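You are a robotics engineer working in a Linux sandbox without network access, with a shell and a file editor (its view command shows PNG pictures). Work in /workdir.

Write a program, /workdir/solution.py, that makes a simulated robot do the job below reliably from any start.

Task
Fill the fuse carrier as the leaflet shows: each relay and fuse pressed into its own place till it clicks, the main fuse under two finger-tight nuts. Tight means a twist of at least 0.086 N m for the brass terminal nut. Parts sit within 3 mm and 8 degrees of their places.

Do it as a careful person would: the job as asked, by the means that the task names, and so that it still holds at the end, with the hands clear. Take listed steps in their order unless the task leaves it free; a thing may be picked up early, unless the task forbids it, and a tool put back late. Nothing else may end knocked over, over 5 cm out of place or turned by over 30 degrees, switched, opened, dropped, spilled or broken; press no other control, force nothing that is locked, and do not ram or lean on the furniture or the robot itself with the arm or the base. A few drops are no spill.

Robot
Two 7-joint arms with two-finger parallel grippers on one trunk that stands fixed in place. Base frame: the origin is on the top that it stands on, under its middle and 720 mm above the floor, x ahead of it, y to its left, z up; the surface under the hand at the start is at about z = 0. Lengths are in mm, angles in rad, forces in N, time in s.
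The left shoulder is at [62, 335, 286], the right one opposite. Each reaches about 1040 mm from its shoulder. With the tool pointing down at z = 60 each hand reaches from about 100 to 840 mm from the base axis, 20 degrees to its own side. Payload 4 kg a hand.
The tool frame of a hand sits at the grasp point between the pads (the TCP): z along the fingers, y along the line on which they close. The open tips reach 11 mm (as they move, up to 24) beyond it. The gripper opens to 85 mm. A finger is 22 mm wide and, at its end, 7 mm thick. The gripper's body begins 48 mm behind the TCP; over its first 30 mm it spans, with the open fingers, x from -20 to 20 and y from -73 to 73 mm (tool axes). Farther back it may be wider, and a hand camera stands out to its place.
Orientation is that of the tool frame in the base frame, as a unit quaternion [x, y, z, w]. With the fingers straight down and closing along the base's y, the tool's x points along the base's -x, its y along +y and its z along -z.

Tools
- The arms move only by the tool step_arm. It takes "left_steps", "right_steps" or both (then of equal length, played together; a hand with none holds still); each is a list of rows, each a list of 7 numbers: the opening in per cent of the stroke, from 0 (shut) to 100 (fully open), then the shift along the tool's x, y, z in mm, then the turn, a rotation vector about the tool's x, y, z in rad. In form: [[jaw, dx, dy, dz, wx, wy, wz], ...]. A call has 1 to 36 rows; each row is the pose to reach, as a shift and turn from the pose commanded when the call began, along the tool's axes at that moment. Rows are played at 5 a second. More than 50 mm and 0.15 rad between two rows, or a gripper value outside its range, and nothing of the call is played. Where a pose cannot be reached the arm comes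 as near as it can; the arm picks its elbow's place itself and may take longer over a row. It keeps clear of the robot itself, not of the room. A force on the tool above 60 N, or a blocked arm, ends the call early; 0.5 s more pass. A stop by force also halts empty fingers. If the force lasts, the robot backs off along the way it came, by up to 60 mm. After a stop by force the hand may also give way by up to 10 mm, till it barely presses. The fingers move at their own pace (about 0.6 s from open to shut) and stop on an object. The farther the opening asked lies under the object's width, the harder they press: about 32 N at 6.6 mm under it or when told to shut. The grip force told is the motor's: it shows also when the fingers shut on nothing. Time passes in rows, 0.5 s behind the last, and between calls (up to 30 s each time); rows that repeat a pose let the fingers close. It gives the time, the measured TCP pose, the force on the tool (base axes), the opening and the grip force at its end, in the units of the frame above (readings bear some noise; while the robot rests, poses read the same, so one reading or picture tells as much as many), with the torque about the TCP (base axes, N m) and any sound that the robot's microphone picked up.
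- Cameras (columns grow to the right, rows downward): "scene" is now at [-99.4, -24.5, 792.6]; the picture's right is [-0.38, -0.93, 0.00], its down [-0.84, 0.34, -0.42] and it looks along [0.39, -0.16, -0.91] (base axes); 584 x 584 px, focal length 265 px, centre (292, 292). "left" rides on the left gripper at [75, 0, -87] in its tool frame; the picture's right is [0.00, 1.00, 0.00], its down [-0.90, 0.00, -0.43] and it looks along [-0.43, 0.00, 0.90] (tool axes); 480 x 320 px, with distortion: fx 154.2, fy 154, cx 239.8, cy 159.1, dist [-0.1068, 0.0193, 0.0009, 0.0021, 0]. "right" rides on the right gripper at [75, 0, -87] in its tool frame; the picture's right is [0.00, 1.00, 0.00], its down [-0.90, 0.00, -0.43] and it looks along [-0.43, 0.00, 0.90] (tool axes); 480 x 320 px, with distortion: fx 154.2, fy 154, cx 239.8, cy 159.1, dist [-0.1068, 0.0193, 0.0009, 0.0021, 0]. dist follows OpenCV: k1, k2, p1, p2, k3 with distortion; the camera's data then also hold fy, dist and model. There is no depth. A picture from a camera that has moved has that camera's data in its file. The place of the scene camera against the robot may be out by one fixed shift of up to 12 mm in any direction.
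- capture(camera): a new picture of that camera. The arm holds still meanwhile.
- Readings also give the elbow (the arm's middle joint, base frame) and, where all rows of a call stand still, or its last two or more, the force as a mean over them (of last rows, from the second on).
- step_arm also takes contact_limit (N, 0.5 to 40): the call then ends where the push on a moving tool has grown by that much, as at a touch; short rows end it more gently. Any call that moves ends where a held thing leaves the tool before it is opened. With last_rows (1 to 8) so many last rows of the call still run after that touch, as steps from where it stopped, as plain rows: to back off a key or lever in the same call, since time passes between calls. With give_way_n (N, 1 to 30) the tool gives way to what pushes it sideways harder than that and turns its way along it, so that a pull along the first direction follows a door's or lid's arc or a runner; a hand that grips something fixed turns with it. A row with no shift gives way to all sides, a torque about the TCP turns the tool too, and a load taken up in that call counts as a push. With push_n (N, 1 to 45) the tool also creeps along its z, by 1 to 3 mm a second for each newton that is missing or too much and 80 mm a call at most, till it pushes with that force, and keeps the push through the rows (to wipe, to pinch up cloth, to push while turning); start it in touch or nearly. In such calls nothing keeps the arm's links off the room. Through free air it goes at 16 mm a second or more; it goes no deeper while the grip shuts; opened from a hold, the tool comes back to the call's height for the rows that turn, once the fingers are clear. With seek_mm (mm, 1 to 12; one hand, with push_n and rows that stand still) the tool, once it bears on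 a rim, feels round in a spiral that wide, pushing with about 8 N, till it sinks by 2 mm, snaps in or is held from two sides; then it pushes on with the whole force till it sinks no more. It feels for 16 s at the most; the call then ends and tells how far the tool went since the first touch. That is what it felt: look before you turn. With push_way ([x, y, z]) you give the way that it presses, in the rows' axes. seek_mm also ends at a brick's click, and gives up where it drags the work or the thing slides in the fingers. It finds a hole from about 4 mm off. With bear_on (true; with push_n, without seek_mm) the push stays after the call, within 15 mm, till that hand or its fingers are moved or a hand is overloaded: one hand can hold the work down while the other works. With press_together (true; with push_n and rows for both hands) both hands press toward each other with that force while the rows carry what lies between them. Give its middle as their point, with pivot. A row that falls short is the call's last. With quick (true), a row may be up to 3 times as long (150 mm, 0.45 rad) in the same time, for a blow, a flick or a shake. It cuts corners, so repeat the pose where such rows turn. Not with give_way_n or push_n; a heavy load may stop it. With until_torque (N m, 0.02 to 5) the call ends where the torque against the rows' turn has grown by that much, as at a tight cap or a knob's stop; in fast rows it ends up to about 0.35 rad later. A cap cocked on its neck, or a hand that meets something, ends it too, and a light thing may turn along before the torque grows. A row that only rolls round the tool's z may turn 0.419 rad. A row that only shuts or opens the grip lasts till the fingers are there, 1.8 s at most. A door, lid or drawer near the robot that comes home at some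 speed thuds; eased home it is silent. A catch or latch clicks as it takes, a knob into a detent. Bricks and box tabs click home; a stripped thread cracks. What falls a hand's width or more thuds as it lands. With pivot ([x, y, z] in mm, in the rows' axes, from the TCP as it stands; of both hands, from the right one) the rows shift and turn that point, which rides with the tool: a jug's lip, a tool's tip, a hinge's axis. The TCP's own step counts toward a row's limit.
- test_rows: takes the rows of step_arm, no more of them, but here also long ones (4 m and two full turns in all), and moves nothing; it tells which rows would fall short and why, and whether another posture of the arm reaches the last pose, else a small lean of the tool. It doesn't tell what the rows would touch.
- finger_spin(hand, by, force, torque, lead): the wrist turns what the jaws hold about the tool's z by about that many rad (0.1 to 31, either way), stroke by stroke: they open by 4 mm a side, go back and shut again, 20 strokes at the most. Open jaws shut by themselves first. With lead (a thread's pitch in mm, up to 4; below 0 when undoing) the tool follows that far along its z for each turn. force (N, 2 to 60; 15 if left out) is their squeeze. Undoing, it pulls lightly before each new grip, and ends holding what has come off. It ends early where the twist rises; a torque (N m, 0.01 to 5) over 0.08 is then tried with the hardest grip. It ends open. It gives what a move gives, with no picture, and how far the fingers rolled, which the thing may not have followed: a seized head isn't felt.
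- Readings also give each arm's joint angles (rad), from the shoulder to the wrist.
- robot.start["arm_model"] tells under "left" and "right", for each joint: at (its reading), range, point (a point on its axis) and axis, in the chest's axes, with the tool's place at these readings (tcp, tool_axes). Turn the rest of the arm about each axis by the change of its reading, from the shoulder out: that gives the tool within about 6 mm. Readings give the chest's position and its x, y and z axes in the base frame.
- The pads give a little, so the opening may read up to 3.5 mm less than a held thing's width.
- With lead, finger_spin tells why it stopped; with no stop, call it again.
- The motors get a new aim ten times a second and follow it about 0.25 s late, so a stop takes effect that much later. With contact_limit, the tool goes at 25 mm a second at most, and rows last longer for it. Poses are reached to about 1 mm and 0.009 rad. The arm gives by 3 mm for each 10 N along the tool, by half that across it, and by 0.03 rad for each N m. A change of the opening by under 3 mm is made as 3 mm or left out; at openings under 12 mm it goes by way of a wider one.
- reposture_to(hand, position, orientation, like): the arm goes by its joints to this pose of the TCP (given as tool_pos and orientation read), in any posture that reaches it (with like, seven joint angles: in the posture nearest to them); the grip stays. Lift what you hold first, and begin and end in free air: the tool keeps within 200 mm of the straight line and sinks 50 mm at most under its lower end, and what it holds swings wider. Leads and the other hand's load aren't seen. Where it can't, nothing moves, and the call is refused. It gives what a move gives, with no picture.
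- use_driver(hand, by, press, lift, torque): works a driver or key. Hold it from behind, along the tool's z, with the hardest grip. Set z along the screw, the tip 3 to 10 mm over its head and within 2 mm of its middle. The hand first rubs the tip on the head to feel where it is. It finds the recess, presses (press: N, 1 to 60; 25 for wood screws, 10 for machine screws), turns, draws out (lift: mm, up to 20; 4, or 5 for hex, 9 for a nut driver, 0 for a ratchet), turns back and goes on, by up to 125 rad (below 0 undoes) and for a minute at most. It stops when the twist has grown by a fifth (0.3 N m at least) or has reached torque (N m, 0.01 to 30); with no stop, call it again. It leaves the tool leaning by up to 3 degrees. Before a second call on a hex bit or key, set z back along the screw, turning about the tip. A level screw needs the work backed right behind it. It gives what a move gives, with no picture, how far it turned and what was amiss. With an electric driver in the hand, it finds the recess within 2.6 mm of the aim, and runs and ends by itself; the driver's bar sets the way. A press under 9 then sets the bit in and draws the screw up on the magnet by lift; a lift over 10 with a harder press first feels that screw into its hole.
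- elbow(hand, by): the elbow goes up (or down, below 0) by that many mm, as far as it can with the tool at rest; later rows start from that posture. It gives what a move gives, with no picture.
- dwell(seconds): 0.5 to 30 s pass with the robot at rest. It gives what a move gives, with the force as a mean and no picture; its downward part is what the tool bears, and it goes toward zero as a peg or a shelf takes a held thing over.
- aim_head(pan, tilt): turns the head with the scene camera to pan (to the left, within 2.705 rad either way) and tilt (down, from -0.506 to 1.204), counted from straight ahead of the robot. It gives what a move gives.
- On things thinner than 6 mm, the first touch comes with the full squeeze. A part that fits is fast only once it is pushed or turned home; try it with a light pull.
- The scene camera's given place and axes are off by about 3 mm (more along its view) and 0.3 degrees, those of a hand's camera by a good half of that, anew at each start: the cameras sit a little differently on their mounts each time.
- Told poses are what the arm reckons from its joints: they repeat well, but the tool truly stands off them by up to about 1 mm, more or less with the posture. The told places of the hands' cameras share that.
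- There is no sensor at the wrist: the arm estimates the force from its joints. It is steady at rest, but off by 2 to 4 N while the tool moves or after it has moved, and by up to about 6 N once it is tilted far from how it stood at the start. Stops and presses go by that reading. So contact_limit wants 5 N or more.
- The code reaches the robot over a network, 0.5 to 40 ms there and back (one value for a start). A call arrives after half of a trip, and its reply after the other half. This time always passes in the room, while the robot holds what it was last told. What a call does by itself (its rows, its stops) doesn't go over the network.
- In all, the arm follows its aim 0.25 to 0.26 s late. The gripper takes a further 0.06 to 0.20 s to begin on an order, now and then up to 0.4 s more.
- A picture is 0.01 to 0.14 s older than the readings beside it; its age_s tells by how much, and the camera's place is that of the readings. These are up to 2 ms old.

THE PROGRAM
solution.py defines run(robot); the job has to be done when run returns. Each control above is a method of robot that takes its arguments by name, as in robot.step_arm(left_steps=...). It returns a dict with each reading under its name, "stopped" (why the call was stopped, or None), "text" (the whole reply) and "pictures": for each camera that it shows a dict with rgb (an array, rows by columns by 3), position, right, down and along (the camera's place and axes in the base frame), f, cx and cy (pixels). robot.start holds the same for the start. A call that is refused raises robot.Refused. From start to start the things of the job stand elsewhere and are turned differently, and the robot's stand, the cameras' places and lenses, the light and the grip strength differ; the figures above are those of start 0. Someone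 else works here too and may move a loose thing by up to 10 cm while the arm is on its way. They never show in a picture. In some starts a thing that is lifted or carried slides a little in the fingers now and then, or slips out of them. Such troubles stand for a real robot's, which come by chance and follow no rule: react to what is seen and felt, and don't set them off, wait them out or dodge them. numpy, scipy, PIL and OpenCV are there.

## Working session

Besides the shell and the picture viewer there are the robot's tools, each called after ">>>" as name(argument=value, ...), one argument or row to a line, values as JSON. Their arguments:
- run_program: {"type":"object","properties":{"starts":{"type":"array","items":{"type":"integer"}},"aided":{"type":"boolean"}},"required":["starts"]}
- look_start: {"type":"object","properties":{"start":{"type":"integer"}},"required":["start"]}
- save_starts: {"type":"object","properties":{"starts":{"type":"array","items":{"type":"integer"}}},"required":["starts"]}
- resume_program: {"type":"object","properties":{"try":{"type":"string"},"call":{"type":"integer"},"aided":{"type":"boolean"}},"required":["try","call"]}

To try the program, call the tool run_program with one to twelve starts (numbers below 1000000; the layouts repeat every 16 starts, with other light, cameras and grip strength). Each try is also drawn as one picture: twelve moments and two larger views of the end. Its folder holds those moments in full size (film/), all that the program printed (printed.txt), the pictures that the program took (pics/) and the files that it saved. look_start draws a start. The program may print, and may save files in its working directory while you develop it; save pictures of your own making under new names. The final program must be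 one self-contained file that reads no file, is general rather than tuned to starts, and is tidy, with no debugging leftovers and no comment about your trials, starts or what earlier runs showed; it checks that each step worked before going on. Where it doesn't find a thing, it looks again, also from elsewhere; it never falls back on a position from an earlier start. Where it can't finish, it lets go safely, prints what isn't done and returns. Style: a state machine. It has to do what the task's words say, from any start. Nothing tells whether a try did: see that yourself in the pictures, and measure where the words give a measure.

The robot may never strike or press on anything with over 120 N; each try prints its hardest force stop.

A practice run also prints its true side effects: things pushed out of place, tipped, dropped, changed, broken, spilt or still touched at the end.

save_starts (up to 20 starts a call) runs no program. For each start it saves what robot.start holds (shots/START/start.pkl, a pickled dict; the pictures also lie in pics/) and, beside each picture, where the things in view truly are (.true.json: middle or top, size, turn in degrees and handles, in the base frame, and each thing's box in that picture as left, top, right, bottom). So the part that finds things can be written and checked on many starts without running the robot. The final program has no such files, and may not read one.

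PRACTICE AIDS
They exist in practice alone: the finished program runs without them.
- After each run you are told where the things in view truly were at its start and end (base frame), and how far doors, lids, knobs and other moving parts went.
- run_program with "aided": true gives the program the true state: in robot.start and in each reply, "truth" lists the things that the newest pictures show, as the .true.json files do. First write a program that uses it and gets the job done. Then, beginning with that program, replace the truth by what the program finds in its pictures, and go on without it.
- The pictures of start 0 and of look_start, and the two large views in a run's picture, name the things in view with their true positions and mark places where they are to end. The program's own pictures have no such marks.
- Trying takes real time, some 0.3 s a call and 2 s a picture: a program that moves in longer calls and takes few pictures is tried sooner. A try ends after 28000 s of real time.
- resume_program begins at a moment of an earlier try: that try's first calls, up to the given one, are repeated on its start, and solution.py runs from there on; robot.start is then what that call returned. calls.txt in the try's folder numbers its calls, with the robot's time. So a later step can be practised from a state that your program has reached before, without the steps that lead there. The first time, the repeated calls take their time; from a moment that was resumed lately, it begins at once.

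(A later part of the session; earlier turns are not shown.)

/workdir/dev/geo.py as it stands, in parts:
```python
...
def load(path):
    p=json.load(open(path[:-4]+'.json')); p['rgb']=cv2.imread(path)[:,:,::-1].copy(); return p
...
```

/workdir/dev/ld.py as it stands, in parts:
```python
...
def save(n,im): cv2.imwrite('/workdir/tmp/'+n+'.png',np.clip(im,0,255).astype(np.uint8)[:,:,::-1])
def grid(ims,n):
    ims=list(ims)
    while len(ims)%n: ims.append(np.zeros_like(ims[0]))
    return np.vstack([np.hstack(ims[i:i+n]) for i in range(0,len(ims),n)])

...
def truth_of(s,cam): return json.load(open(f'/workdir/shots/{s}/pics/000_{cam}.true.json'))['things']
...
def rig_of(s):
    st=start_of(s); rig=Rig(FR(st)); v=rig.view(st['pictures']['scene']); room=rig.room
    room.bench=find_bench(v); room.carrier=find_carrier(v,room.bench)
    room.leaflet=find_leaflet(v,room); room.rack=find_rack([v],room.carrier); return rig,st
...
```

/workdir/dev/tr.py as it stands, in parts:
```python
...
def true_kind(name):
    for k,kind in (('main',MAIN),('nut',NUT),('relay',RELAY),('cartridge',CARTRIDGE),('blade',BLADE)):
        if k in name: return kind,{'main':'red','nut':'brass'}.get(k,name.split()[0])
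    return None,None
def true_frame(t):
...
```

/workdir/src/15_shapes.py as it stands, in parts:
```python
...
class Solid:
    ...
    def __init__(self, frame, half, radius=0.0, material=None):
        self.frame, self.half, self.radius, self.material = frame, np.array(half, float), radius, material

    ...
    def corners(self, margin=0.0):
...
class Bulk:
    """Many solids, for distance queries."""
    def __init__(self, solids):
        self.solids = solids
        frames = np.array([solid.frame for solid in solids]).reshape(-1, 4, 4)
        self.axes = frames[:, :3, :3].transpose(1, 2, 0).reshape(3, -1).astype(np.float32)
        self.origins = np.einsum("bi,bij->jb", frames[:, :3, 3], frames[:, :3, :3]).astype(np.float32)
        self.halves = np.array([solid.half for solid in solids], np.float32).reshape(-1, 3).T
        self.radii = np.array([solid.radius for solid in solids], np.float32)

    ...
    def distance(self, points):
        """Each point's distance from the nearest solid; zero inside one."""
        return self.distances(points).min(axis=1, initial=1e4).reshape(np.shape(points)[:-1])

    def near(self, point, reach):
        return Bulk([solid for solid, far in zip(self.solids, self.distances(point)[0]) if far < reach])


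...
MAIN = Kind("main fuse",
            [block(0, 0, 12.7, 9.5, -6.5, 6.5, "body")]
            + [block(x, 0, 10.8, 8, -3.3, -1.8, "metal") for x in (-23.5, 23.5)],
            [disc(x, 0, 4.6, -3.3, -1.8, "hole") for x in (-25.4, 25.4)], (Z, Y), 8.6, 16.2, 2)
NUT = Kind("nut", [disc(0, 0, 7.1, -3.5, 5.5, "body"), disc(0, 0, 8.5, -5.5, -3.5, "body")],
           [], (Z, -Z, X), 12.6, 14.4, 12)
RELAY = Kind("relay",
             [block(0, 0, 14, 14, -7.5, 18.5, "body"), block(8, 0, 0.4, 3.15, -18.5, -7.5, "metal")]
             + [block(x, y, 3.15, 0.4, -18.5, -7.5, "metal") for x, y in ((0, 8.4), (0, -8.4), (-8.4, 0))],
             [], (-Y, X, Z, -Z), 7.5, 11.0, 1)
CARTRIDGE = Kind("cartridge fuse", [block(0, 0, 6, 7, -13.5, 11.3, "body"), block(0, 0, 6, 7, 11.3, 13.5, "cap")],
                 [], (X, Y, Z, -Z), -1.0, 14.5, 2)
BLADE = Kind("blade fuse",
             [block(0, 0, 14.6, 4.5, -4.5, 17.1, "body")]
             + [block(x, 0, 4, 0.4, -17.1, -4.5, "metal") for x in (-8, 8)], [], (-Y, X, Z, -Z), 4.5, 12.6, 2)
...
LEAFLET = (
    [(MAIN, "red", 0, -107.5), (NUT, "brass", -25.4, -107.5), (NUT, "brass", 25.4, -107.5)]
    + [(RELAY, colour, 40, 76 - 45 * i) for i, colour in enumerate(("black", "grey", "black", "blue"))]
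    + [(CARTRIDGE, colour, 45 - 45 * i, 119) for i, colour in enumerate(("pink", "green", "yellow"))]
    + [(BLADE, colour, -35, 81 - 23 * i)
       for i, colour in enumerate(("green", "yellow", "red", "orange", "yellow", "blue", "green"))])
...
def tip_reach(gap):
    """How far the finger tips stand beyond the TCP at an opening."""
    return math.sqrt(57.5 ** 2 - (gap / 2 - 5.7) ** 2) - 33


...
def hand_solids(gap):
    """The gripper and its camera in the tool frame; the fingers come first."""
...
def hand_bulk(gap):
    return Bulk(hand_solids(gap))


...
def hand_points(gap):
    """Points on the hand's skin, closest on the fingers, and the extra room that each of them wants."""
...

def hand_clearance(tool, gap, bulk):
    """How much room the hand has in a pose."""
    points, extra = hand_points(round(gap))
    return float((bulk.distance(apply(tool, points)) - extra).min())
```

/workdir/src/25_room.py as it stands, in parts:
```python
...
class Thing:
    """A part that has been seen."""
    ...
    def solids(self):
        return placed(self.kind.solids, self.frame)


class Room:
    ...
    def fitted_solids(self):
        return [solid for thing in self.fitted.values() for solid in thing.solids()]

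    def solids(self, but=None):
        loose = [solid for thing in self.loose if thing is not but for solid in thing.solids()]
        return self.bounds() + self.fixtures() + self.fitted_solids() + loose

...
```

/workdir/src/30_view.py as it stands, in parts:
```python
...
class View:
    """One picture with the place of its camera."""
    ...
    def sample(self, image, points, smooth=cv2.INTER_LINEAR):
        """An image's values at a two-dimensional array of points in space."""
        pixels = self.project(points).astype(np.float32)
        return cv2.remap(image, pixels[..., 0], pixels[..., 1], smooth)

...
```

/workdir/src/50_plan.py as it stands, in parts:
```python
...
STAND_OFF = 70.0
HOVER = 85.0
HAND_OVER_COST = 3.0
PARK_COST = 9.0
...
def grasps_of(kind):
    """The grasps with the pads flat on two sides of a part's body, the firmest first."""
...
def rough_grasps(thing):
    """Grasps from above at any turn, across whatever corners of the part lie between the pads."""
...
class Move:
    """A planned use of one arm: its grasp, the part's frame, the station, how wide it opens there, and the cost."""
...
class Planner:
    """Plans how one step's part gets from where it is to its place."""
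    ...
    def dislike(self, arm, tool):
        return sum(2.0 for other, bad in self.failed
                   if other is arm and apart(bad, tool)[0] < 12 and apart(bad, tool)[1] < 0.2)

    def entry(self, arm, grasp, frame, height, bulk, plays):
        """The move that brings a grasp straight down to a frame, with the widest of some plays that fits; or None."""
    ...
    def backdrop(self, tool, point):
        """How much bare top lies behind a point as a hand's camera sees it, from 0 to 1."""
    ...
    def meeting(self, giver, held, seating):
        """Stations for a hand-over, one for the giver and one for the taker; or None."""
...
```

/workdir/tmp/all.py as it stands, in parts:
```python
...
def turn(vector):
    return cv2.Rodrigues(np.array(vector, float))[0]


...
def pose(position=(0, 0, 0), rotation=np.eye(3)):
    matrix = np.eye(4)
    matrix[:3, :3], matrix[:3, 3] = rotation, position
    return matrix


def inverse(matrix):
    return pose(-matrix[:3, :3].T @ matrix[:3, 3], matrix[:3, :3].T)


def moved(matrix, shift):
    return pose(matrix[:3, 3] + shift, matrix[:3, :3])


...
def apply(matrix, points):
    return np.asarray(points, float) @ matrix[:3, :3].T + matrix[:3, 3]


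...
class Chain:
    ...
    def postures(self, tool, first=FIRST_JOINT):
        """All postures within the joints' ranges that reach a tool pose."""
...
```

```bash
cd /workdir; cat src/50_plan.py; cat dev/ld.py dev/tr.py
```

```text
# ---------------------------------------------------------------- choosing grasps and places

STAND_OFF = 70.0
HOVER = 85.0
HAND_OVER_COST = 3.0
PARK_COST = 9.0


class Grasp:
    """A pose of the tool in a part's frame. A rough one only serves to get the part out into the open."""

    def __init__(self, tool, width, cost=0.0, rough=False):
        self.tool, self.width, self.cost, self.rough = tool, width, cost, rough


@functools.lru_cache(maxsize=None)
def grasps_of(kind):
    """The grasps with the pads flat on two sides of a part's body, the firmest first."""
    middle, half = (kind.low + kind.high) / 2, (kind.high - kind.low) / 2
    grasps = []
    for along, across in itertools.permutations(range(3), 2):
        if np.ptp(kind.corners[:, across]) > 2 * half[across] + 1:
            continue
        aside, width = 3 - along - across, 2 * half[across]
        face = np.stack(np.meshgrid(*[np.arange(0.5 - h, h) if i != across else [0] for i, h in enumerate(half)]), -1)
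        face = middle + face.reshape(-1, 3)
        deepest = min(2 * half[along] - (3.5 if kind is NUT else 1.7), 21)
        depths = [deepest] + [depth for depth in (14, 10.5, 8, 6, 4.3) if depth < deepest - 1.2]
        for sign, flip, depth, lean, slide in itertools.product(
                (1, -1), (1, -1), depths, (0, 0.1, -0.1, 0.26, -0.26, 0.46, -0.46, 0.68, -0.68),
                (0, 4, -4, 8, -8, 12, -12, 15, -15)):
            approach, closing = sign * np.eye(3)[along], flip * np.eye(3)[across]
            rotation = np.array([np.cross(closing, approach), closing, approach]).T @ spins(lean, 1)
            tip = middle + approach * (depth - half[along] - PAD_HALF * abs(math.sin(lean))) + slide * np.eye(3)[aside]
            local = (face - tip) @ rotation
            area = np.count_nonzero((np.abs(local[:, 0]) < PAD_HALF) & (local[:, 2] < 0))
            if area >= 50:
                cost = 1.2 * math.log(460 / area) + 2.5 * abs(lean) + 0.03 * abs(slide)
                grasps.append(Grasp(pose(tip - tip_reach(width) * rotation[:, 2], rotation), width, cost))
    return sorted(grasps, key=lambda grasp: grasp.cost)


def rough_grasps(thing):
    """Grasps from above at any turn, across whatever corners of the part lie between the pads."""
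    corners = [solid.corners() for solid in thing.solids()]
    shares = np.linspace(0, 1, 8)[:, None, None, None]
    points = np.vstack([(c[:, None] + shares * (c - c[:, None])).reshape(-1, 3) for c in corners])
    grasps = []
    for yaw, lean, slide, lift in itertools.product(np.arange(24) * math.pi / 12, (0, 0.3, -0.3), (0, 6, -6, 12, -12),
                                                    (1.7, 4.5, 7.7)):
        frame = pose((*thing.middle[:2], points[:, 2].min() + lift), turn(Z * yaw) @ DOWN) @ pose(X * slide)
        frame = moved(frame @ pose(rotation=spins(lean, 1)), Z * PAD_HALF * abs(math.sin(lean)))
        local = apply(inverse(frame), points)
        local = local[(np.abs(local[:, 0]) < PAD_HALF) & (local[:, 2] < -1.5)]
        if len(local) < 20:
            continue
        low, high = local[:, 1].min(), local[:, 1].max()
        skew = abs(local[local[:, 1] < low + 1, 0].mean() - local[local[:, 1] > high - 1, 0].mean()) / (high - low + 1)
        if 7 < high - low < 72 and skew < 0.5:
            tool = frame @ pose((0, (low + high) / 2, -tip_reach(high - low)))
            cost = 3 + 3 * skew + 2.5 * abs(lean) + 0.06 * abs(slide) + 0.2 * lift
            grasps.append(Grasp(inverse(thing.frame) @ tool, high - low, cost, rough=True))
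    return sorted(grasps, key=lambda grasp: grasp.cost)


def hands_fit(a, b):
    """The room that two hands leave each other on one part, while either is open."""
    return min(hand_clearance(inverse(one.tool) @ two.tool, two.width + 10, hand_bulk(round(one.width)))
               for one, two in ((a, b), (b, a)))


class Move:
    """A planned use of one arm: its grasp, the part's frame, the station, how wide it opens there, and the cost."""

    def __init__(self, grasp, frame, station, opening, cost):
        self.grasp, self.frame, self.station, self.opening, self.cost = grasp, frame, station, opening, cost

    @property
    def arm(self):
        return self.station.arm


class Planner:
    """Plans how one step's part gets from where it is to its place."""

    def __init__(self, rig, step):
        self.rig, self.room, self.step, self.kind = rig, rig.room, step, LEAFLET[step][0]
        self.fixed = Bulk(self.room.bounds() + self.room.fixtures())
        self.seatings = {}
        self.failed = []            # arms and tool poses that didn't work out

    def dislike(self, arm, tool):
        return sum(2.0 for other, bad in self.failed
                   if other is arm and apart(bad, tool)[0] < 12 and apart(bad, tool)[1] < 0.2)

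    def entry(self, arm, grasp, frame, height, bulk, plays):
        """The move that brings a grasp straight down to a frame, with the widest of some plays that fits; or None."""
        tool = frame @ grasp.tool
        for play in plays:
            room = hand_clearance(tool, grasp.width + play, bulk)
            if room > 1.0:
                break
        else:
            return None
        station = arm.station([moved(tool, Z * height), tool], self.fixed)
        if not station or any(hand_clearance(moved(tool, Z * up), grasp.width + play, bulk) < 1 for up in (12, 30, 55)):
            return None
        cost = 0.1 * (plays[0] - play) + 0.3 * max(1.7 - room, 0) + self.dislike(arm, tool)
        return Move(grasp, frame, station, grasp.width + play, cost)

    def seating(self, arm, grasp):
        """The best move that puts the part home with a grasp, or None."""
        lean = math.acos(np.clip(-grasp.tool[2, 2], -1, 1))
        off_axis = np.linalg.norm(inverse(grasp.tool)[:2, 3])
        if grasp.rough or lean > (0.14 if self.kind is NUT else 0.5) or (self.kind is NUT and off_axis > 2.5):
            return None
        if (arm, grasp) not in self.seatings:
            place = self.room.place(self.step)
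            bulk = Bulk(self.room.bounds() + self.room.fixtures() + self.room.fitted_solids()).near(place[:3, 3], 230)
            moves = []
            for k in range(self.kind.symmetry):
                frame = place @ pose(rotation=turn(Z * k * 2 * math.pi / self.kind.symmetry))
                move = self.entry(arm, grasp, frame, HOVER, bulk, (9, 6, 3.5))
                if move:
                    move.cost += 4 * lean + (0.8 * k if self.kind is not NUT else 0)
                    moves.append(move)
            self.seatings[arm, grasp] = moves
        return min(self.seatings[arm, grasp], key=lambda move: move.cost + 0.3 * move.station.cost(), default=None)

    def takers(self, arm):
        """The arm's ways to put the part home, among the grasps that it could take it over with."""
        if arm not in self.seatings:
            grasps = [grasp for grasp in grasps_of(self.kind) if grasp.tool[2, 2] < -0.95]
            moves = (self.seating(arm, grasp) for grasp in grasps[:400])
            moves = list(itertools.islice((move for move in moves if move), 60))
            self.seatings[arm] = sorted(moves, key=self.worth)
        return self.seatings[arm]

    @staticmethod
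    def worth(move):
        return move.grasp.cost + move.cost + move.station.costs.min()

    def take_overs(self, giver, grasp):
        """The other arm's seating moves whose grasps fit beside the giver's, the best first."""
        for move in self.takers(giver.other) if not grasp.rough else ():
            if hands_fit(grasp, move.grasp) > 2.2:
                yield move

    def onward(self, arm, grasp):
        """The cost of the rest of the step once an arm holds the part."""
        seating = self.seating(arm, grasp)
        if seating:
            return seating.cost + seating.station.costs.min()
        taker = next(self.take_overs(arm, grasp), None)
        return HAND_OVER_COST + self.worth(taker) if taker else PARK_COST + HAND_OVER_COST + 3

    def pick(self, thing, frame=None):
        """The best move that takes up a loose part, its cost being that of the whole step; or None."""
        frame = thing.frame if frame is None else frame
        bulk = Bulk(self.room.solids(but=thing)).near(frame[:3, 3], 260)
        square = [grasp for grasp in grasps_of(self.kind) if frame[2, :3] @ grasp.tool[:3, 2] < -0.7]
        best = None
        for grasps in (square, rough_grasps):
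            if best and callable(grasps):
                break
            for arm in self.rig.arms:
                found = []
                for grasp in grasps(thing) if callable(grasps) else grasps:
                    if len(found) > 40 or found and grasp.cost + found[0].cost - found[0].grasp.cost > min(
                            move.cost for move in found) + (1 if min(move.cost for move in found) < PARK_COST else 3):
                        break
                    if not len(arm.chain.postures(frame @ grasp.tool)):
                        continue
                    move = self.entry(arm, grasp, frame, STAND_OFF, bulk, (14, 9, 5))
                    if move:
                        move.cost += grasp.cost + 0.5 * move.station.cost() + self.onward(arm, grasp)
                        found.append(move)
                best = min(found + [best] * bool(best), key=lambda move: move.cost, default=None)
        return best

    def backdrop(self, tool, point):
        """How much bare top lies behind a point as a hand's camera sees it, from 0 to 1."""
        eye = apply(tool, CAMERA_MOUNT[:3, 3])
        if eye[2] < point[2] + 30:
            return 0.0
        behind = eye + (point - eye) * eye[2] / (eye[2] - point[2])
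        room = Bulk(self.room.fixtures()).distance(behind[None])[0]
        return float(ramp(room, 20, 90) * self.room.on_bench(behind, 90))

    def meeting(self, giver, held, seating):
        """Stations for a hand-over, one for the giver and one for the taker; or None."""
        taker, random = giver.other, giver.random
        side = np.sign(giver.chain.shoulder[1])
        turns = Rotation.random(4000, random_state=random).as_matrix()
        give, take = turns @ held.tool[:3, 2], turns @ seating.grasp.tool[:3, 2]
        turns = turns[(give[:, 2] < 0.15) & (take[:, 2] < 0.15) & (side * (take - give)[:, 1] > 0.5)]
        furniture, options = Bulk(self.room.fixtures()), []
        for rotation in turns[:220]:
            frame = pose(random.uniform((170, -280, 85), (450, 280, 230)), rotation)
            a, b = frame @ held.tool, frame @ seating.grasp.tool
            giving = giver.station([a, backed(a, STAND_OFF)])
            taking = giving and taker.station([backed(b, STAND_OFF), b])
            if taking:
                taking.costs = taking.costs + seating.station.costs_from(taking.postures[:, 1]).min(axis=1)
                below = furniture.distance(frame[None, :3, 3] * (1, 1, 0))[0]
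                sight = sum(self.backdrop(backed(tool, STAND_OFF), frame[:3, 3]) for tool in (a, b))
                cost = frame[2, 3] / 90 + 1.5 * ramp(below, 70, 10) - (1.5 if giver.load.colour in PLAIN else 0.6) * sight
                options.append((cost + giving.cost() + taking.cost(), giving, taking))
        bulk = Bulk(self.room.solids())
        for _, *stations in sorted(options, key=lambda option: option[0])[:60]:
            giving, taking = (station.only(np.min([station.arm.clearance(joints, bulk) for joints in
                                                   station.postures.transpose(1, 0, 2)], axis=0) > 16)
                              for station in stations)
            if giving and taking:
                giving = giving.only([giving.costs_from(giver.joints).argmin()])
                there = Bulk(giver.solids(giving.postures[0, 0]))
                taking = taking.only(taker.clearance(taking.postures[:, 1], there, LINKS) > 25)
                if taking and taker.clearance(taking.postures[:, 0], there).max() > 0:
                    return giving, taking
        return None

    def parking(self, arm, grasp):
        """The move that lays the held part on a free spot from which the step can go on, or None."""
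        thing = arm.load
        if grasp.rough:
            upright = thing.frame[:3, :3]
        else:
            up = max(np.vstack([np.eye(3), -np.eye(3)]), key=lambda axis: -axis @ grasp.tool[:3, 2])
            upright = turn_onto(up, Z)
        bulk = Bulk(self.room.solids())
        spots = level_grid(pose(), np.arange(140, 500, 30.0), np.arange(-330, 331, 30.0)).reshape(-1, 3)
        room = Bulk(self.room.solids()[1:]).distance(spots + 12 * Z)
        rank = np.abs(spots[:, 1]) / 100 + np.abs(spots[:, 0] - 280) / 150 + np.maximum(75 - room, 0) / 10
        options = []
        for spot, yaw in itertools.product(spots[np.argsort(rank)[:8]], np.arange(8) * math.pi / 4):
            frame = pose(spot, turn(Z * yaw) @ upright)
            tips = apply(frame @ grasp.tool, hand_points(round(grasp.width))[0])
            frame = moved(frame, Z * max(0.3 - apply(frame, thing.kind.corners)[:, 2].min(), 1.5 - tips[:, 2].min()))
            move = self.entry(arm, grasp, frame, STAND_OFF, bulk.near(spot, 260), (12,))
            if move:
                options.append((move.cost + 0.5 * move.station.cost() + 0.1 * len(options) ** 0.5, move))
        moves = [move for _, move in sorted(options, key=lambda option: option[0])]
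        for move in moves[:6] if not grasp.rough else ():
            again = self.pick(thing, move.frame)
            if again and again.cost < PARK_COST + HAND_OVER_COST + 3:
                return move
        return moves[0] if moves else None

    def lookout(self, target, distance, arms, unlike=None):
        """The best station from which a hand's camera looks down on a target; or None.

        With unlike, an earlier place of the camera, it looks from another direction than that.
        """
        bulk, options = Bulk(self.room.solids()), []
        blockers = Bulk(self.room.fixtures())
        for arm, yaw, (slant, heading) in itertools.product(
                arms, np.arange(8) * math.pi / 4 + self.rig.arms[0].random.uniform(0, 0.8),
                ((0.3, 0), (0.0, 0), (0.4, 1.4), (0.4, -1.4), (0.55, 0))):
            ray = turn(Z * (yaw + heading)) @ (math.sin(slant), 0, -math.cos(slant))
            eye = target - distance * ray
            if unlike is not None and unit(unlike - target) @ -ray > math.cos(0.33):
                continue
            rotation = turn(Z * yaw) @ DOWN
            rotation = turn(0.6 * turn_of(turn_onto(rotation @ (-0.3, 0, 0.954), ray))) @ rotation
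            tool = pose(eye - rotation @ CAMERA_MOUNT[:3, 3], rotation)
            station = arm.station([tool])
            if station:
                line = np.linspace(target - 14 * ray, eye, 30)
                hidden = 6 * ramp(blockers.distance(line).min(), 14, 2)
                options.append((station.cost() + hidden + slant + self.dislike(arm, tool), station))
        for _, station in sorted(options, key=lambda option: option[0]):
            station = station.only(station.arm.clearance(station.postures[:, 0], bulk) > 10)
            if station:
                return station
        return None


import glob,pickle,time,json
def src(*pre): return ''.join(open(f).read() for f in sorted(glob.glob('/workdir/src/*.py')) if not pre or f.split('/')[-1][:2] in pre)
exec(compile(src(),'/workdir/tmp/all.py','exec')); open('/workdir/tmp/all.py','w').write(src())
np.set_printoptions(precision=1,suppress=True,linewidth=190)
def save(n,im): cv2.imwrite('/workdir/tmp/'+n+'.png',np.clip(im,0,255).astype(np.uint8)[:,:,::-1])
def grid(ims,n):
    ims=list(ims)
    while len(ims)%n: ims.append(np.zeros_like(ims[0]))
    return np.vstack([np.hstack(ims[i:i+n]) for i in range(0,len(ims),n)])

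exec(open('/workdir/dev/tr.py').read())
def start_of(s): return pickle.load(open(f'/workdir/shots/{s}/start.pkl','rb'))
def truth_of(s,cam): return json.load(open(f'/workdir/shots/{s}/pics/000_{cam}.true.json'))['things']
class FR:
    def __init__(s,st): s.start=st
def rig_of(s):
    st=start_of(s); rig=Rig(FR(st)); v=rig.view(st['pictures']['scene']); room=rig.room
    room.bench=find_bench(v); room.carrier=find_carrier(v,room.bench)
    room.leaflet=find_leaflet(v,room); room.rack=find_rack([v],room.carrier); return rig,st
def tinted(v,room):
    v.expect(room); g=(greenness(v.rgb)>0.06)&(v.bare>0); v.tints=Tints(v,np.median(v.rgb[g],axis=0)); return v
def outline(im,v,kind,frame,k=1,off=(0,0),col=(255,255,255)):
    for s in kind.solids:
        p=((v.project(apply(frame,s.corners()))+0.5-off)*k-0.5)*4
        cv2.polylines(im,[cv2.convexHull(p.round().astype(np.int32))],True,col,1,cv2.LINE_AA,2)
def crop(v,kind,frame,label='',n=60,k=4,gain=0.7):
    c=v.project(frame[:3,3]).round().astype(int)-n//2
    im=patch(v.rgb,c,np.array((n,n))); im=cv2.resize(255*(im/255)**gain,None,fx=k,fy=k,interpolation=cv2.INTER_CUBIC).clip(0,255).astype(np.uint8)
    outline(im,v,kind,frame,k,c); cv2.putText(im,label,(2,12),0,.42,(255,255,0),1,cv2.LINE_AA); return im
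# truth helpers (development only)
def true_things(r):
    t=r.get('truth') if isinstance(r,dict) else None
    if t is None: return []
    return t['things'] if isinstance(t,dict) else t
def true_kind(name):
    for k,kind in (('main',MAIN),('nut',NUT),('relay',RELAY),('cartridge',CARTRIDGE),('blade',BLADE)):
        if k in name: return kind,{'main':'red','nut':'brass'}.get(k,name.split()[0])
    return None,None
def true_frame(t):
    kind,col=true_kind(t['name']); yaw=t['yaw']; c=t['centre']
    def lie(d,up):
        z=-np.array([np.cos(np.radians(d)),np.sin(np.radians(d)),0])
        if up=='-y': y=-Z; x=np.cross(y,z)
        else: x=Z; y=np.cross(z,x)
        return pose(c,np.array([x,y,z]).T)
    if t['tilt']<45 or kind in(MAIN,NUT): return pose(c,turn(Z*np.radians(yaw+90)))
    if kind is RELAY: return lie(yaw,'-y')
    if kind is BLADE: return lie(yaw+180,'-y')
    return lie(yaw+90,'x')
```

```bash
cd /workdir; cat dev/exp.py dev/job1.py | head -220; ls runs; cat shots/0/pics/000_scene.true.json | head -c 2500
```

```text
import pickle,time
np.set_printoptions(precision=1,suppress=True,linewidth=200)
DOWN=np.diag([-1.,1.,-1.])
def tip_of(gap): return math.sqrt(57.5**2-(gap/2-5.7)**2)-33
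class XArm:
    def __init__(s,W,h):
        s.W=W; s.h=h; st=W.r.start
        m=st['arm_model'] if 'arm_model' in st else pickle.load(open('/workdir/shots/0/start.pkl','rb'))['arm_model']
        s.ch=Chain(m[h],np.array(st['chest position'])); s.aim=s.at(); s.jaw=100 if s.gap()>80 else 0
    def at(s): l=s.W.last; return pose(l[s.h+'_tool_pos'],Rotation.from_quat(l[s.h+'_orientation']).as_matrix())
    def q(s): return np.array(s.W.last[s.h+'_joint angles'])
    def gap(s): return s.W.last[s.h+'_finger_gap']
    def rep(s,tag=''):
        l=s.W.last; a=s.at(); std=('clock','left_','right_','chest','head','right joints','left joints')
        extra=[x for x in l['text'].split('\n') if not x.startswith(std)]
        print(tag,s.h[0],a[:3,3],'e',a[:3,3]-s.aim[:3,3],'%.0fmr'%(1000*apart(a,s.aim)[1]),'F',np.array(l[s.h+'_wrist_force']),'gap',s.gap(),l[s.h+'_grasp_force'],*extra)
    def go(s,T=None,gap=None,pace=40,hold=2,tag=None,**kw):
        if gap is not None: s.jaw=min(100,gap/0.85)
        T=s.aim if T is None else T
        d,a=apart(s.aim,T); n=max(1,math.ceil(max(d/pace,a/0.13))); inv=inverse(s.aim); rows=[]
        for k in range(1,n+1):
            D=inv@between(s.aim,T,k/n); rows.append([float(x) for x in (s.jaw,*D[:3,3],*turn_of(D[:3,:3]))])
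        rows+=[rows[-1]]*hold
        s.W.last=s.W.r.step_arm(**{s.h+'_steps':rows},**kw); s.aim=T
        if tag is not None or s.W.last['stopped']: s.rep(tag or '')
        if s.W.last['stopped'] or 'push_n' in kw: s.aim=s.at()
        return s.W.last
    def best(s,T,*more):
        Q=s.ch.postures(T); 
        c=np.abs(Q-s.q()).sum(1)*0.15+np.maximum(0,0.6-s.ch.slack(Q)).sum(1)*5+np.maximum(0,650-s.ch.forward(Q)[0][:,2])/100
        return Q[c.argmin()]
    def repo(s,T,low=None,tag=None):
        q=s.best(low if low is not None else T)
        Q=s.ch.postures(T); q=Q[np.abs(Q-q).sum(1).argmin()]
        path=np.linspace(s.q(),q,41); _,_,p,r=s.ch.forward(path); i=0
        print('  repo',s.h,'dq %.1f'%np.abs(q-s.q()).max(),'minz %.0f maxx %.0f'%(p[:,2].min(),p[:,0].max()),end=' ')
        while i<40:
            for j in range(40,i,-1):
                seg=p[i:j+1]; line=np.linspace(p[i],p[j],j-i+1)
                if np.linalg.norm(seg-line,axis=1).max()<150 and seg[:,2].min()>min(p[i,2],p[j,2])-30: break
            G=T if j==40 else pose(p[j],r[j]); t=time.time()
            s.W.last=s.W.r.reposture_to(hand=s.h,position=G[:3,3].tolist(),orientation=Rotation.from_matrix(G[:3,:3]).as_quat().tolist(),like=path[j].tolist()); i=j
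            print(j,'%.1fs'%(time.time()-t),end=' ')
        s.aim=T; print()
        if tag is not None: s.rep(tag); print('   q err',np.round(s.q()-q,2).tolist())
    def snap(s):
        r=s.W.r.capture(camera=s.h); s.W.shots.append((r,s.W.last)); pickle.dump(s.W.shots,open('shots.pkl','wb')); return r
class XW:
    def __init__(s,r): s.r=r; s.last=r.start; s.shots=[]; s.L=XArm(s,'left'); s.R=XArm(s,'right')
    def truth(s,name,r=None):
        t=(r or s.last).get('truth'); t=t['things'] if isinstance(t,dict) else t
        return [(x['centre'],x['yaw'],x['tilt']) for x in t if x['name'].startswith(name)]
def tool(tip,yaw,lean=0,gap=20):
    """yaw 0: closing along y, camera toward -x. lean>0: camera side up."""
    R=turn(Z*yaw)@turn(Y*lean)@DOWN
    return pose(np.array(tip,float)-R[:,2]*tip_of(gap),R)
def grasp(a,c,tip,width):
    a=np.array(a,float); c=np.array(c,float)
    return pose(np.array(tip,float)-a*tip_of(width),np.array([np.cross(c,a),c,a]).T)
def lie(c,d,up):
    z=-np.array([np.cos(np.radians(d)),np.sin(np.radians(d)),0])
    if up=='-y': y=-Z; x=np.cross(y,z)
    if up=='x': x=Z; y=np.cross(z,x)
    return pose(c,np.array([x,y,z]).T)
def back(T,d): return moved(T,-T[:3,2]*d)
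def run(robot):
    W=XW(robot); L,R=W.L,W.R; C=np.array([272.8,-173.5,0]); rad=math.radians
    def job(name,A,B,P,GA,wa,GB,wb,H,goal,deep):
        t0=time.time(); print('==',name)
        T=P@GA
        A.go(moved(A.aim,Z*max(0,250-A.aim[2,3])));B.go(moved(B.aim,Z*max(0,250-B.aim[2,3])))
        B.repo(pose([380,330 if B is L else -400,300],DOWN)); 
        A.repo(moved(T,Z*150),T); A.go(T,gap=wa+16); A.go(gap=0,tag='grip'); A.go(moved(T,Z*170)); 
        A.repo(H@GA,tag='H'); print(W.truth(name,A.snap()))
        T=H@GB; B.repo(back(T,90),T); B.go(back(T,30),gap=wb+12); B.snap(); B.go(T,contact_limit=10,tag='B in'); B.snap(); A.snap()
        B.go(gap=0,tag='B grip'); A.rep(); A.go(gap=wa+16); B.rep('free'); A.go(back(A.aim,60),tag='A out');print(W.truth(name,A.snap())); B.snap()
        A.go(moved(back(A.aim,60),Z*60)); A.repo(pose([380,330 if A is L else -400,300],DOWN))
        T=goal@GB; B.repo(moved(T,Z*130),T); B.go(moved(T,Z*(deep+4)),tag='over'); print(W.truth(name,B.snap()))
        B.go(moved(T,-Z*3),contact_limit=6,pace=2,tag='touch'); print(W.truth(name,B.snap()))
        W.last=robot.step_arm(**{B.h+'_steps':[[0,0,0,0,0,0,0]]*10},push_n=30,seek_mm=4); B.rep('seek'); B.aim=B.at(); print(W.truth(name,B.snap()))
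        B.go(gap=wb+8); B.go(moved(B.aim,Z*60)); print(W.truth(name,B.snap()),time.time()-t0)
    job('blue relay',L,R,lie([362,165,14],109,'-y'),grasp(Y,-X,[0,8,0],28),28,grasp(-Z,-Y,[0,0,-2.5],28),28,pose([380,-20,220],turn(Z*math.pi)),pose(C+[40,-59,42+6.5]),12)
    job('green cart',L,R,lie([280,138,6],-93,'x'),grasp(-X,Y,[-4.5,0,-13],14),14,grasp(-Z,X,[0,0,1.5],12),12,pose([380,-20,220],turn(Z*math.pi/2)),pose(C+[0,119,42+1.5]),12)
    job('orange',R,L,lie([353,-427,4.5],191,'-y'),grasp(Y,X,[0,3,4],29),29,grasp(-Z,Y,[0,0,-0.5],9),9,pose([380,20,220]),pose(C+[-35,12,42+4.5]),12.7)
002_start1
003_start0
004_start0
005_start0
006_start0
007_start0
008_start0
009_start0
010_start1
010_start2
010_start3
010_start4
{"time_s": 0.0, "things": [{"name": "main fuse", "centre": [441.0, -341.0, 7.0], "size": [19.0, 69.0, 13.0], "yaw": 94.0, "tilt": 0, "foot_top_z": [0.0, 13.0], "box": [311, 223, 324, 238]}, {"name": "brass terminal nut", "centre": [426.0, -29.0, 6.0], "size": [17.0, 17.0, 11.0], "yaw": 173.0, "tilt": 0, "foot_top_z": [0.0, 11.0]}, {"name": "brass terminal nut", "centre": [441.0, 125.0, 6.0], "size": [17.0, 17.0, 11.0], "yaw": -128.0, "tilt": 0, "foot_top_z": [0.0, 11.0]}, {"name": "black relay", "centre": [366.0, 37.0, 14.0], "size": [28.0, 28.0, 37.0], "yaw": 63.0, "tilt": 90, "foot_top_z": [0.0, 28.0], "box": [218, 274, 231, 285]}, {"name": "grey relay", "centre": [218.0, 204.0, 14.0], "size": [28.0, 28.0, 37.0], "yaw": -123.0, "tilt": 90, "foot_top_z": [0.0, 28.0], "box": [175, 331, 191, 343]}, {"name": "black relay", "centre": [166.0, 69.0, 14.0], "size": [28.0, 28.0, 37.0], "yaw": -154.0, "tilt": 90, "foot_top_z": [0.0, 28.0], "box": [223, 329, 237, 344]}, {"name": "blue relay", "centre": [362.0, 165.0, 14.0], "size": [28.0, 28.0, 37.0], "yaw": 109.0, "tilt":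 90, "foot_top_z": [0.0, 28.0], "box": [179, 286, 194, 299]}, {"name": "pink cartridge fuse", "centre": [269.0, 61.0, 6.0], "size": [14.0, 12.0, 27.0], "yaw": -125.0, "tilt": 90, "foot_top_z": [0.0, 12.0], "box": [221, 303, 229, 312]}, {"name": "green cartridge fuse", "centre": [280.0, 138.0, 6.0], "size": [14.0, 12.0, 27.0], "yaw": 177.0, "tilt": 90, "foot_top_z": [0.0, 12.0], "box": [196, 310, 206, 317]}, {"name": "yellow cartridge fuse", "centre": [96.0, -30.0, 6.0], "size": [14.0, 12.0, 27.0], "yaw": -159.0, "tilt": 90, "foot_top_z": [0.0, 12.0], "box": [265, 342, 275, 350]}, {"name": "yellow blade fuse", "centre": [372.0, -82.0, 5.0], "size": [9.0, 29.0, 34.0], "yaw": -89.0, "tilt": 90, "foot_top_z": [0.0, 9.0], "box": [252, 262, 263, 271]}, {"name": "red blade fuse", "centre": [108.0, -83.0, 5.0], "size": [9.0, 29.0, 34.0], "yaw": 40.0, "tilt": 90, "foot_top_z": [0.0, 9.0], "box": [278, 330, 292, 343]}, {"name": "orange blade fuse", "centre": [353.0, -427.0, 5.0], "size": [9.0, 29.0, 34.0], "yaw": 11.0, "tilt": 90, "foot_top_z": [0.0, 9.0], "box": [343, 236, 354, 246]}, {"name": "yellow blade fuse", "centre": [131.0, -618.0, 5.0], "size": [9.0, 29.0, 34.0], "yaw": -96.0, "tilt": 90, "foot_top_z": [0.0, 9.0], "box": [422, 269, 435, 279]}, {"name": "blue blade fuse", "centre": [160.0, -177.0, 5.0], "size": [9.0, 29.0, 34.0], "yaw": -143.0, "tilt": 90, "foot_top_z": [0.0, 9.0], "box": [300, 305
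```

View /workdir/start0/pics/000_scene.png

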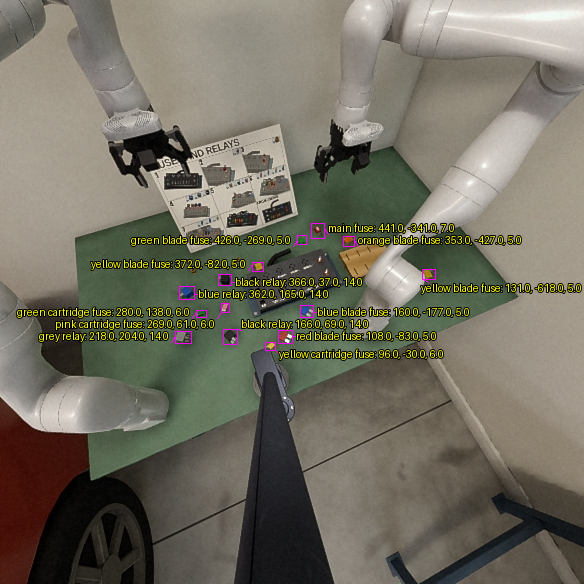

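```bash
cd /workdir; grep -h -A1 -E "seek|touch" runs/009_start0/printed.txt | cut -c1-330 | head -24; grep -h -i -E "spin|rolled" runs/00[78]_start0/printed.txt | cut -c1-420 | head; python3 - <<'E'
import pickle
st=pickle.load(open('shots/0/start.pkl','rb'))
print(st['arm_model']['left']['range'], st.keys())
import json
for t in json.load(open('shots/0/pics/000_scene.true.json'))['things'][15:]: print(t)
E
```

```text
touch r [ 313.1 -233.2   80.3] e [ 0.3 -0.7 13.4] 3mr F [ 0.2 -0.7  1.6] gap 28.0 31.6 stopped in row 6 (right hand): the force on the tool changed by as much as was asked; the commanded pose now lies on the row's line, as far along as the tool got
[([313.0, -233.0, 55.0], -90.0, 0)]
seek r [ 312.7 -231.6   75. ] e [-0.4  1.6 -5.3] 42mr F [ 1.  -0.4  1.5] gap 28.0 32.1 the right tool went since the first touch: [-0.4, 1.5, -5.2] heard: snap stopped in row 10 (right hand): it sank and bears again, or is held from two sides; the commanded pose is now the measured one
[([313.0, -233.0, 50.0], -90.0, 2)]
--
touch r [273.1 -55.1  81.3] e [ 0.3 -0.6 14.8] 3mr F [ 1.7  0.3 -0.3] gap 12.0 31.6 stopped in row 5 (right hand): the force on the tool changed by as much as was asked; the commanded pose now lies on the row's line, as far along as the tool got
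[([273.0, -54.0, 55.0], -90.0, 0)]
seek r [273.1 -55.5  67.8] e [  0.   -0.4 -13.5] 4mr F [ 0.8 -0.2  2.7] gap 12.0 31.6 the right tool went since the first touch: [0.0, -0.5, -12.9] heard: snap stopped in row 10 (right hand): it sank and bears again, or is held from two sides; the commanded pose is now the measured one
[([273.0, -55.0, 41.0], -90.0, 0)]
--
touch l [ 238.  -162.3   81.2] e [ 0.2 -0.8 13.7] 0mr F [-1.  -1.7  1.9] gap 8.8 31.3 stopped in row 6 (left hand): the force on the tool changed by as much as was asked; the commanded pose now lies on the row's line, as far along as the tool got
[([238.0, -162.0, 55.0], -90.0, 0)]
seek l [ 238.3 -162.7   72.6] e [ 0.3 -0.4 -8.6] 8mr F [-1.  -2.2  2.5] gap 8.8 31.9 the left tool went since the first touch: [0.3, -0.5, -7.7] heard: snap stopped in row 10 (left hand): it sank and bears again, or is held from two sides; the commanded pose is now the measured one
[([239.0, -162.0, 46.0], -90.0, 1)]
spin l [ 247.7 -280.9   86.7] e [ 0.2  1.4 -2.4] 1063mr F [ 0.2 -0.6 -0.5] gap 23.6 0.2 fingers rolled: 16.755 strokes: 6
spin l [ 247.9 -281.    83.3] e [ 0.4  1.3 -5.8] 1236mr F [-0.5 -0.5  1.4] gap 22.8 0.0 fingers rolled: 15.882 strokes: 6
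spin l [ 247.4 -280.9   81.9] e [-0.1  1.4 -7.2] 41mr F [-1.5  0.8  0. ] gap 22.8 0.1 fingers rolled: 5.62 strokes: 4 stopped: the twist at the wrist rose to the torque asked for
spin l [ 247.8 -280.9   81.9] e [ 0.3  1.4 -7.2] 35mr F [ 0.2 -0.3  0.6] gap 21.6 0.0 fingers rolled: 0.0 strokes: 2 stopped: the twist at the wrist rose to the torque asked for
spin l [ 248.2 -280.9   82.1] e [ 0.7  1.4 -7. ] 38mr F [-0.8  0.8  0.4] gap 21.6 0.0 fingers rolled: 0.0 strokes: 2 stopped: the twist at the wrist rose to the torque asked for
[[-3.05433, 3.05433], [-2.19911, 2.19911], [-3.05433, 3.05433], [0.03491, 2.53073], [-3.05433, 3.05433], [-2.04204, 2.04204], [-3.05433, 3.05433]] dict_keys(['stopped', 'text', 'clock', 'left_tool_pos', 'left_orientation', 'left_wrist_force', 'left_torque', 'left_finger_gap', 'left_grasp_force', 'left_joint angles', 'left_elbow', 'right_tool_pos', 'right_orientation', 'right_wrist_force', 'right_torque', 'right_finger_gap', 'right_grasp_force', 'right_joint angles', 'right_elbow', 'chest position', 'chest axes', 'head pan, tilt', 'pictures', 'arm_model'])
{'name': 'green blade fuse', 'centre': [426.0, -269.0, 5.0], 'size': [9.0, 29.0, 34.0], 'yaw': -16.0, 'tilt': 90, 'foot_top_z': [0.0, 9.0], 'box': [297, 235, 306, 244]}
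```

```bash
cd /workdir; python3 - <<'E'
s=open('src/50_plan.py').read()
a=s.index('    def entry(self'); b=s.index('    def backdrop(self')
new='''    def entry(self, arm, grasp, frame, height, bulk, plays):
        """The move that brings a grasp straight down to a frame, with the widest of some plays that fits; or None."""
        tool = frame @ grasp.tool
        for play in plays:
            room = hand_clearance(tool, grasp.width + play, bulk)
            if room > grasp.margin:
                break
        else:
            return None
        station = arm.station([moved(tool, Z * height), tool], self.fixed)
        if not station or any(hand_clearance(moved(tool, Z * up), grasp.width + play, bulk) < grasp.margin
                              for up in (12, 30, 55)):
            return None
        cost = 0.1 * (plays[0] - play) + 0.3 * max(1.7 - room, 0) + self.dislike(arm, tool)
        return Move(grasp, frame, station, grasp.width + play, cost)

    def may_seat(self, grasp):
        if self.kind is NUT:
            return grasp.lean < 0.14 and np.linalg.norm(inverse(grasp.tool)[:2, 3]) < 3
        return grasp.lean < 0.5

    def seating(self, arm, grasp):
        """The best move that puts the part home with a grasp, or None."""
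        if grasp.rough or not self.may_seat(grasp):
            return None
        if (arm, grasp) not in self.seatings:
            place, moves = self.room.place(self.step), []
            for k in range(self.kind.symmetry):
                frame = place @ pose(rotation=turn(Z * k * 2 * math.pi / self.kind.symmetry))
                move = self.entry(arm, grasp, frame, HOVER, self.round_place, (9, 6, 3.5))
                if move:
                    move.cost += 4 * grasp.lean + (0 if self.kind is NUT else 0.8 * k) + move.station.costs.min()
                    moves.append(move)
            self.seatings[arm, grasp] = min(moves, key=lambda move: move.cost, default=None)
        return self.seatings[arm, grasp]

    def takers(self, arm):
        """The arm's ways to put the part home, the best first."""
        if arm not in self.seatings:
            grasps = [grasp for grasp in grasps_of(self.kind) if grasp.lean < 0.3]
            moves = filter(None, (self.seating(arm, grasp) for grasp in grasps[:500]))
            self.seatings[arm] = sorted(itertools.islice(moves, 80), key=lambda move: move.grasp.cost + move.cost)
        return self.seatings[arm]

    def take_overs(self, giver, grasp):
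        """The other arm's seating moves whose grasps fit beside the giver's, the best first."""
        return (move for move in self.takers(giver.other) if not grasp.rough and hands_fit(grasp, move.grasp))

    def onward(self, arm, grasp):
        """The cost of the rest of the step once an arm holds the part."""
        seating = self.seating(arm, grasp)
        if seating:
            return seating.cost
        taker = next(self.take_overs(arm, grasp), None)
        return HAND_OVER_COST + taker.grasp.cost + taker.cost if taker else PARK_COST

    def least_onward(self, arm, grasp):
        if self.may_seat(grasp) and self.takers(arm):
            return self.takers(arm)[0].cost - 0.5
        takers = self.takers(arm.other)
        return min(HAND_OVER_COST + takers[0].grasp.cost + takers[0].cost, PARK_COST) if takers else PARK_COST

    def best_pick(self, grasps, frame, bulk):
        best, floors = None, {}
        for grasp, arm in itertools.product(grasps, self.rig.arms):
            if best and grasp.cost + floors.get(arm, 0) + self.least_onward(arm, grasp) > best.cost:
                continue
            move = len(arm.chain.postures(frame @ grasp.tool)) and self.entry(arm, grasp, frame, STAND_OFF, bulk,
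                                                                             (14, 9, 5))
            if move:
                move.cost += 0.5 * move.station.cost()
                floors[arm] = min(floors.get(arm, np.inf) + 0.01, move.cost)
                move.cost += grasp.cost
                if not best or move.cost + self.least_onward(arm, grasp) < best.cost:
                    move.cost += self.onward(arm, grasp)
                    best = move if not best or move.cost < best.cost else best
        return best

    def pick(self, thing):
        """The best move that takes up a loose part, its cost being that of the whole step; or None."""
        bulk = Bulk(self.room.solids(but=thing)).near(thing.middle, 260)
        square = [grasp for grasp in grasps_of(self.kind) if thing.frame[2, :3] @ grasp.tool[:3, 2] < -0.7]
        return self.best_pick(square, thing.frame, bulk) or self.best_pick(rough_grasps(thing), thing.frame, bulk)

'''
s=s[:a]+new+s[b:]
s=s.replace('''    def __init__(self, tool, width, cost=0.0, rough=False):
        self.tool, self.width, self.cost, self.rough = tool, width, cost, rough
''','''    def __init__(self, tool, width, cost=0.0, rough=False, margin=1.0):
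        self.tool, self.width, self.cost, self.rough = tool, width, cost, rough
        self.margin = margin        # the room that the hand wants with it
        self.lean = math.acos(np.clip(-tool[2, 2], -1, 1))
''')
s=s.replace('''def hands_fit(a, b):
    """The room that two hands leave each other on one part, while either is open."""
    return min(hand_clearance(inverse(one.tool) @ two.tool, two.width + 10, hand_bulk(round(one.width)))
               for one, two in ((a, b), (b, a)))
''','''@functools.lru_cache(maxsize=50000)
def hands_fit(a, b):
    """Whether two hands leave each other room on one part, while either is open."""
    return all(hand_clearance(inverse(one.tool) @ two.tool, two.width + 10, hand_bulk(round(one.width)), stride)
               > 1.2 + a.margin for stride in (13, 1) for one, two in ((a, b), (b, a)))
''')
s=s.replace('''        self.seatings = {}
''','''        self.round_place = Bulk(self.fixed.solids + self.room.fitted_solids()).near(self.room.place(step)[:3, 3], 230)
        self.seatings = {}
''')
s=s.replace("PARK_COST = 9.0","PARK_COST = 16.0")
s=s.replace('''            again = self.pick(thing, move.frame)
            if again and again.cost < PARK_COST + HAND_OVER_COST + 3:
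                return move
''','''            thing.frame = move.frame
            again = self.pick(thing)
            if again and again.cost < PARK_COST:
                return move
''')
open('src/50_plan.py','w').write(s)
s=open('src/15_shapes.py').read()
s=s.replace('''def hand_clearance(tool, gap, bulk):
    """How much room the hand has in a pose."""
    points, extra = hand_points(round(gap))
    return float((bulk.distance(apply(tool, points)) - extra).min())
''','''def hand_clearance(tool, gap, bulk, stride=1):
    """How much room the hand has in a pose."""
    points, extra = hand_points(round(gap))
    return float((bulk.distance(apply(tool, points[::stride])) - extra[::stride]).min())
''')
open('src/15_shapes.py','w').write(s)
E
cat > dev/t9.py <<'E'
exec(open('/workdir/dev/ld.py').read())
import sys
def all_truth(s):
    out={}
    for cam in ('scene','left','right'):
        for t in truth_of(s,cam): out[(t['name'],tuple(t['centre']))]=t
    return list(out.values())
for k in (MAIN,NUT,RELAY,CARTRIDGE,BLADE):
    t=time.time(); print(k.name,len(grasps_of(k)),'%.1fs'%(time.time()-t))
print(len(hand_points(20)[0]))
for s in map(int,sys.argv[1:]):
    rig,st=rig_of(s); room=rig.room
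    for t in all_truth(s):
        k,c=true_kind(t['name'])
        if k: room.loose.append(Thing(k,c,true_frame(t)))
    print(s,len(room.loose))
    for step,(k,c,_,_) in enumerate(LEAFLET):
        th=next((x for x in room.loose if x.sort==(k,c)),None)
        if th:
            t=time.time(); P=Planner(rig,step); m=P.pick(th); t1=time.time()-t
            if m:
                direct=P.seating(m.arm,m.grasp); tk=None if direct else next(P.take_overs(m.arm,m.grasp),None)
                txt=''
                if tk:
                    m.arm.load=th; t=time.time(); me=P.meeting(m.arm,m.grasp,tk); m.arm.load=None
                    txt='taker w%.0f c%.1f lean%.2f tip%s meet %s %.1fs'%(tk.grasp.width,tk.grasp.cost,tk.grasp.lean,apply(tk.grasp.tool,Z*tip_reach(tk.grasp.width)),me and me[0].poses[0][:3,3],time.time()-t)
                print(' ',step,th.name,th.middle,m.arm.hand,'cost %.1f g%.1f w%.0f'%(m.cost,m.grasp.cost,m.grasp.width),'rough'*m.grasp.rough,'direct' if direct else txt or 'PARK','%.1fs'%t1)
            else: print(' ',step,th.name,th.middle,'NO PICK','%.1fs'%t1)
            room.loose.remove(th)
        room.fitted[step]=Thing(k,c,room.place(step))
E
OMP_NUM_THREADS=1 python3 dev/t9.py 0
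```

```text
main fuse 4004 0.3s
nut 3120 0.5s
relay 5472 0.5s
cartridge fuse 4544 0.6s
blade fuse 3730 0.4s
1816
0 16
  0 red main fuse [ 441. -341.    7.] right cost 3.8 g1.1 w19  direct 1.4s
  1 brass nut [426. -29.   6.] left cost 2.9 g1.6 w17  direct 1.7s
  2 brass nut [441. 125.   6.] left cost 2.9 g1.6 w17  direct 1.7s
  3 black relay [366.  37.  14.] left cost 4.6 g-0.0 w28  taker w28 c-0.0 lean0.00 tip[ 0.   0.  -2.5] meet [290.8 278.1 228.2] 0.3s 0.6s
  4 grey relay [218. 204.  14.] right cost 5.2 g-0.0 w28  taker w28 c-0.0 lean0.00 tip[ 0.   0.  -2.5] meet [201.5 164.1 116.4] 0.4s 0.8s
  5 black relay [166.  69.  14.] right cost 5.5 g0.5 w28  taker w28 c-0.0 lean0.00 tip[ 0.   0.  -2.5] meet [ 441.  -252.8  135.2] 0.4s 1.3s
  6 blue relay [362. 165.  14.] right cost 5.1 g-0.0 w28  taker w28 c-0.0 lean0.00 tip[ 0.   0.  -2.5] meet [419.8 -37.  131.3] 0.3s 1.3s
  7 pink cartridge fuse [269.  61.   6.] left cost 7.7 g1.5 w14  taker w12 c1.7 lean0.00 tip[0.  0.  5.5] meet [406.3 216.8 137. ] 0.2s 4.8s
  8 green cartridge fuse [280. 138.   6.] right cost 8.1 g1.5 w14  taker w12 c1.7 lean0.00 tip[0.  0.  5.5] meet [ 395.5 -290.   204.9] 0.3s 4.0s
  9 yellow cartridge fuse [ 96. -30.   6.] left cost 8.7 g2.2 w14  taker w12 c2.0 lean0.00 tip[0.  0.  7.5] meet [199.8 177.9 137.6] 0.2s 4.7s
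  10 green blade fuse [ 426. -269.    5.] right cost 5.9 g1.3 w29  taker w9 c0.1 lean0.00 tip[ 0.   0.  -2.8] meet [ 438.8 -151.1  124.5] 0.2s 1.6s
  11 yellow blade fuse [372. -82.   5.] left cost 20.7 g4.1 w36 rough PARK 10.2s
  12 red blade fuse [108. -83.   5.] left cost 21.5 g3.6 w29  PARK 5.6s
  13 orange blade fuse [ 353. -427.    5.] right cost 10.4 g3.2 w29  taker w29 c2.2 lean0.10 tip[0.  0.  7.7] meet [262.7  96.2 135.8] 0.2s 6.6s
  14 yellow blade fuse [ 131. -618.    5.] right cost 10.5 g2.8 w29  taker w29 c2.2 lean0.10 tip[0.  0.  7.7] meet [417.3 -85.9 130.7] 0.3s 6.2s
  15 blue blade fuse [ 160. -177.    5.] left cost 11.2 g3.2 w29  taker w29 c2.2 lean0.10 tip[0.  0.  7.7] meet [353.9 145.5 116.8] 0.4s 8.6s
```

```bash
cd /workdir; cat > dev/t10.py <<'E'
exec(open('/workdir/dev/ld.py').read())
sh=pickle.load(open(glob.glob('/workdir/runs/009*/shots.pkl')[0],'rb'))
ims=[]
for i,(r,last) in enumerate(sh):
    h=list(r['pictures'])[0]; print(i,h,last[h+'_finger_gap'],end=' | ')
for i in (2,20,21,22,24,26):
    r,last=sh[i]; h=list(r['pictures'])[0]; v=View(r['pictures'][h])
    T=pose(last[h+'_tool_pos'],Rotation.from_quat(last[h+'_orientation']).as_matrix())
    zs=np.arange(35,-50,-0.2); ys=np.arange(-45,45,0.2)
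    P=np.stack(np.broadcast_arrays(11.0,ys[None,:],zs[:,None]),-1)
    im=v.sample(v.rgb,apply(T,P),cv2.INTER_CUBIC).clip(0,255); im=(255*(im/255)**0.5).astype(np.uint8).copy()
    for s in hand_solids(round(last[h+'_finger_gap']))[:6]:
        c=s.corners(); cv2.rectangle(im,(int((c[:,1].min()+45)*5),int((35-c[:,2].max())*5)),(int((c[:,1].max()+45)*5),int((35-c[:,2].min())*5)),(255,255,0),1) if s.frame[1,3]>0 else None
    ims.append(im)
save('fing',grid(ims,3))
E
python3 dev/t10.py
```

```text
0 left 28.0 | 1 right 39.6 | 2 right 39.6 | 3 left 28.0 | 4 left 44.0 | 5 right 28.0 | 6 right 28.0 | 7 right 28.0 | 8 right 28.0 | 9 right 36.8 | 10 left 14.0 | 11 right 24.0 | 12 right 24.0 | 13 left 14.0 | 14 left 30.0 | 15 right 12.0 | 16 right 12.0 | 17 right 12.0 | 18 right 12.0 | 19 right 20.0 | 20 right 28.8 | 21 left 20.8 | 22 left 20.8 | 23 right 28.8 | 24 right 44.8 | 25 left 8.8 | 26 left 8.8 | 27 left 8.8 | 28 left 8.8 | 29 left 16.8 | 
```

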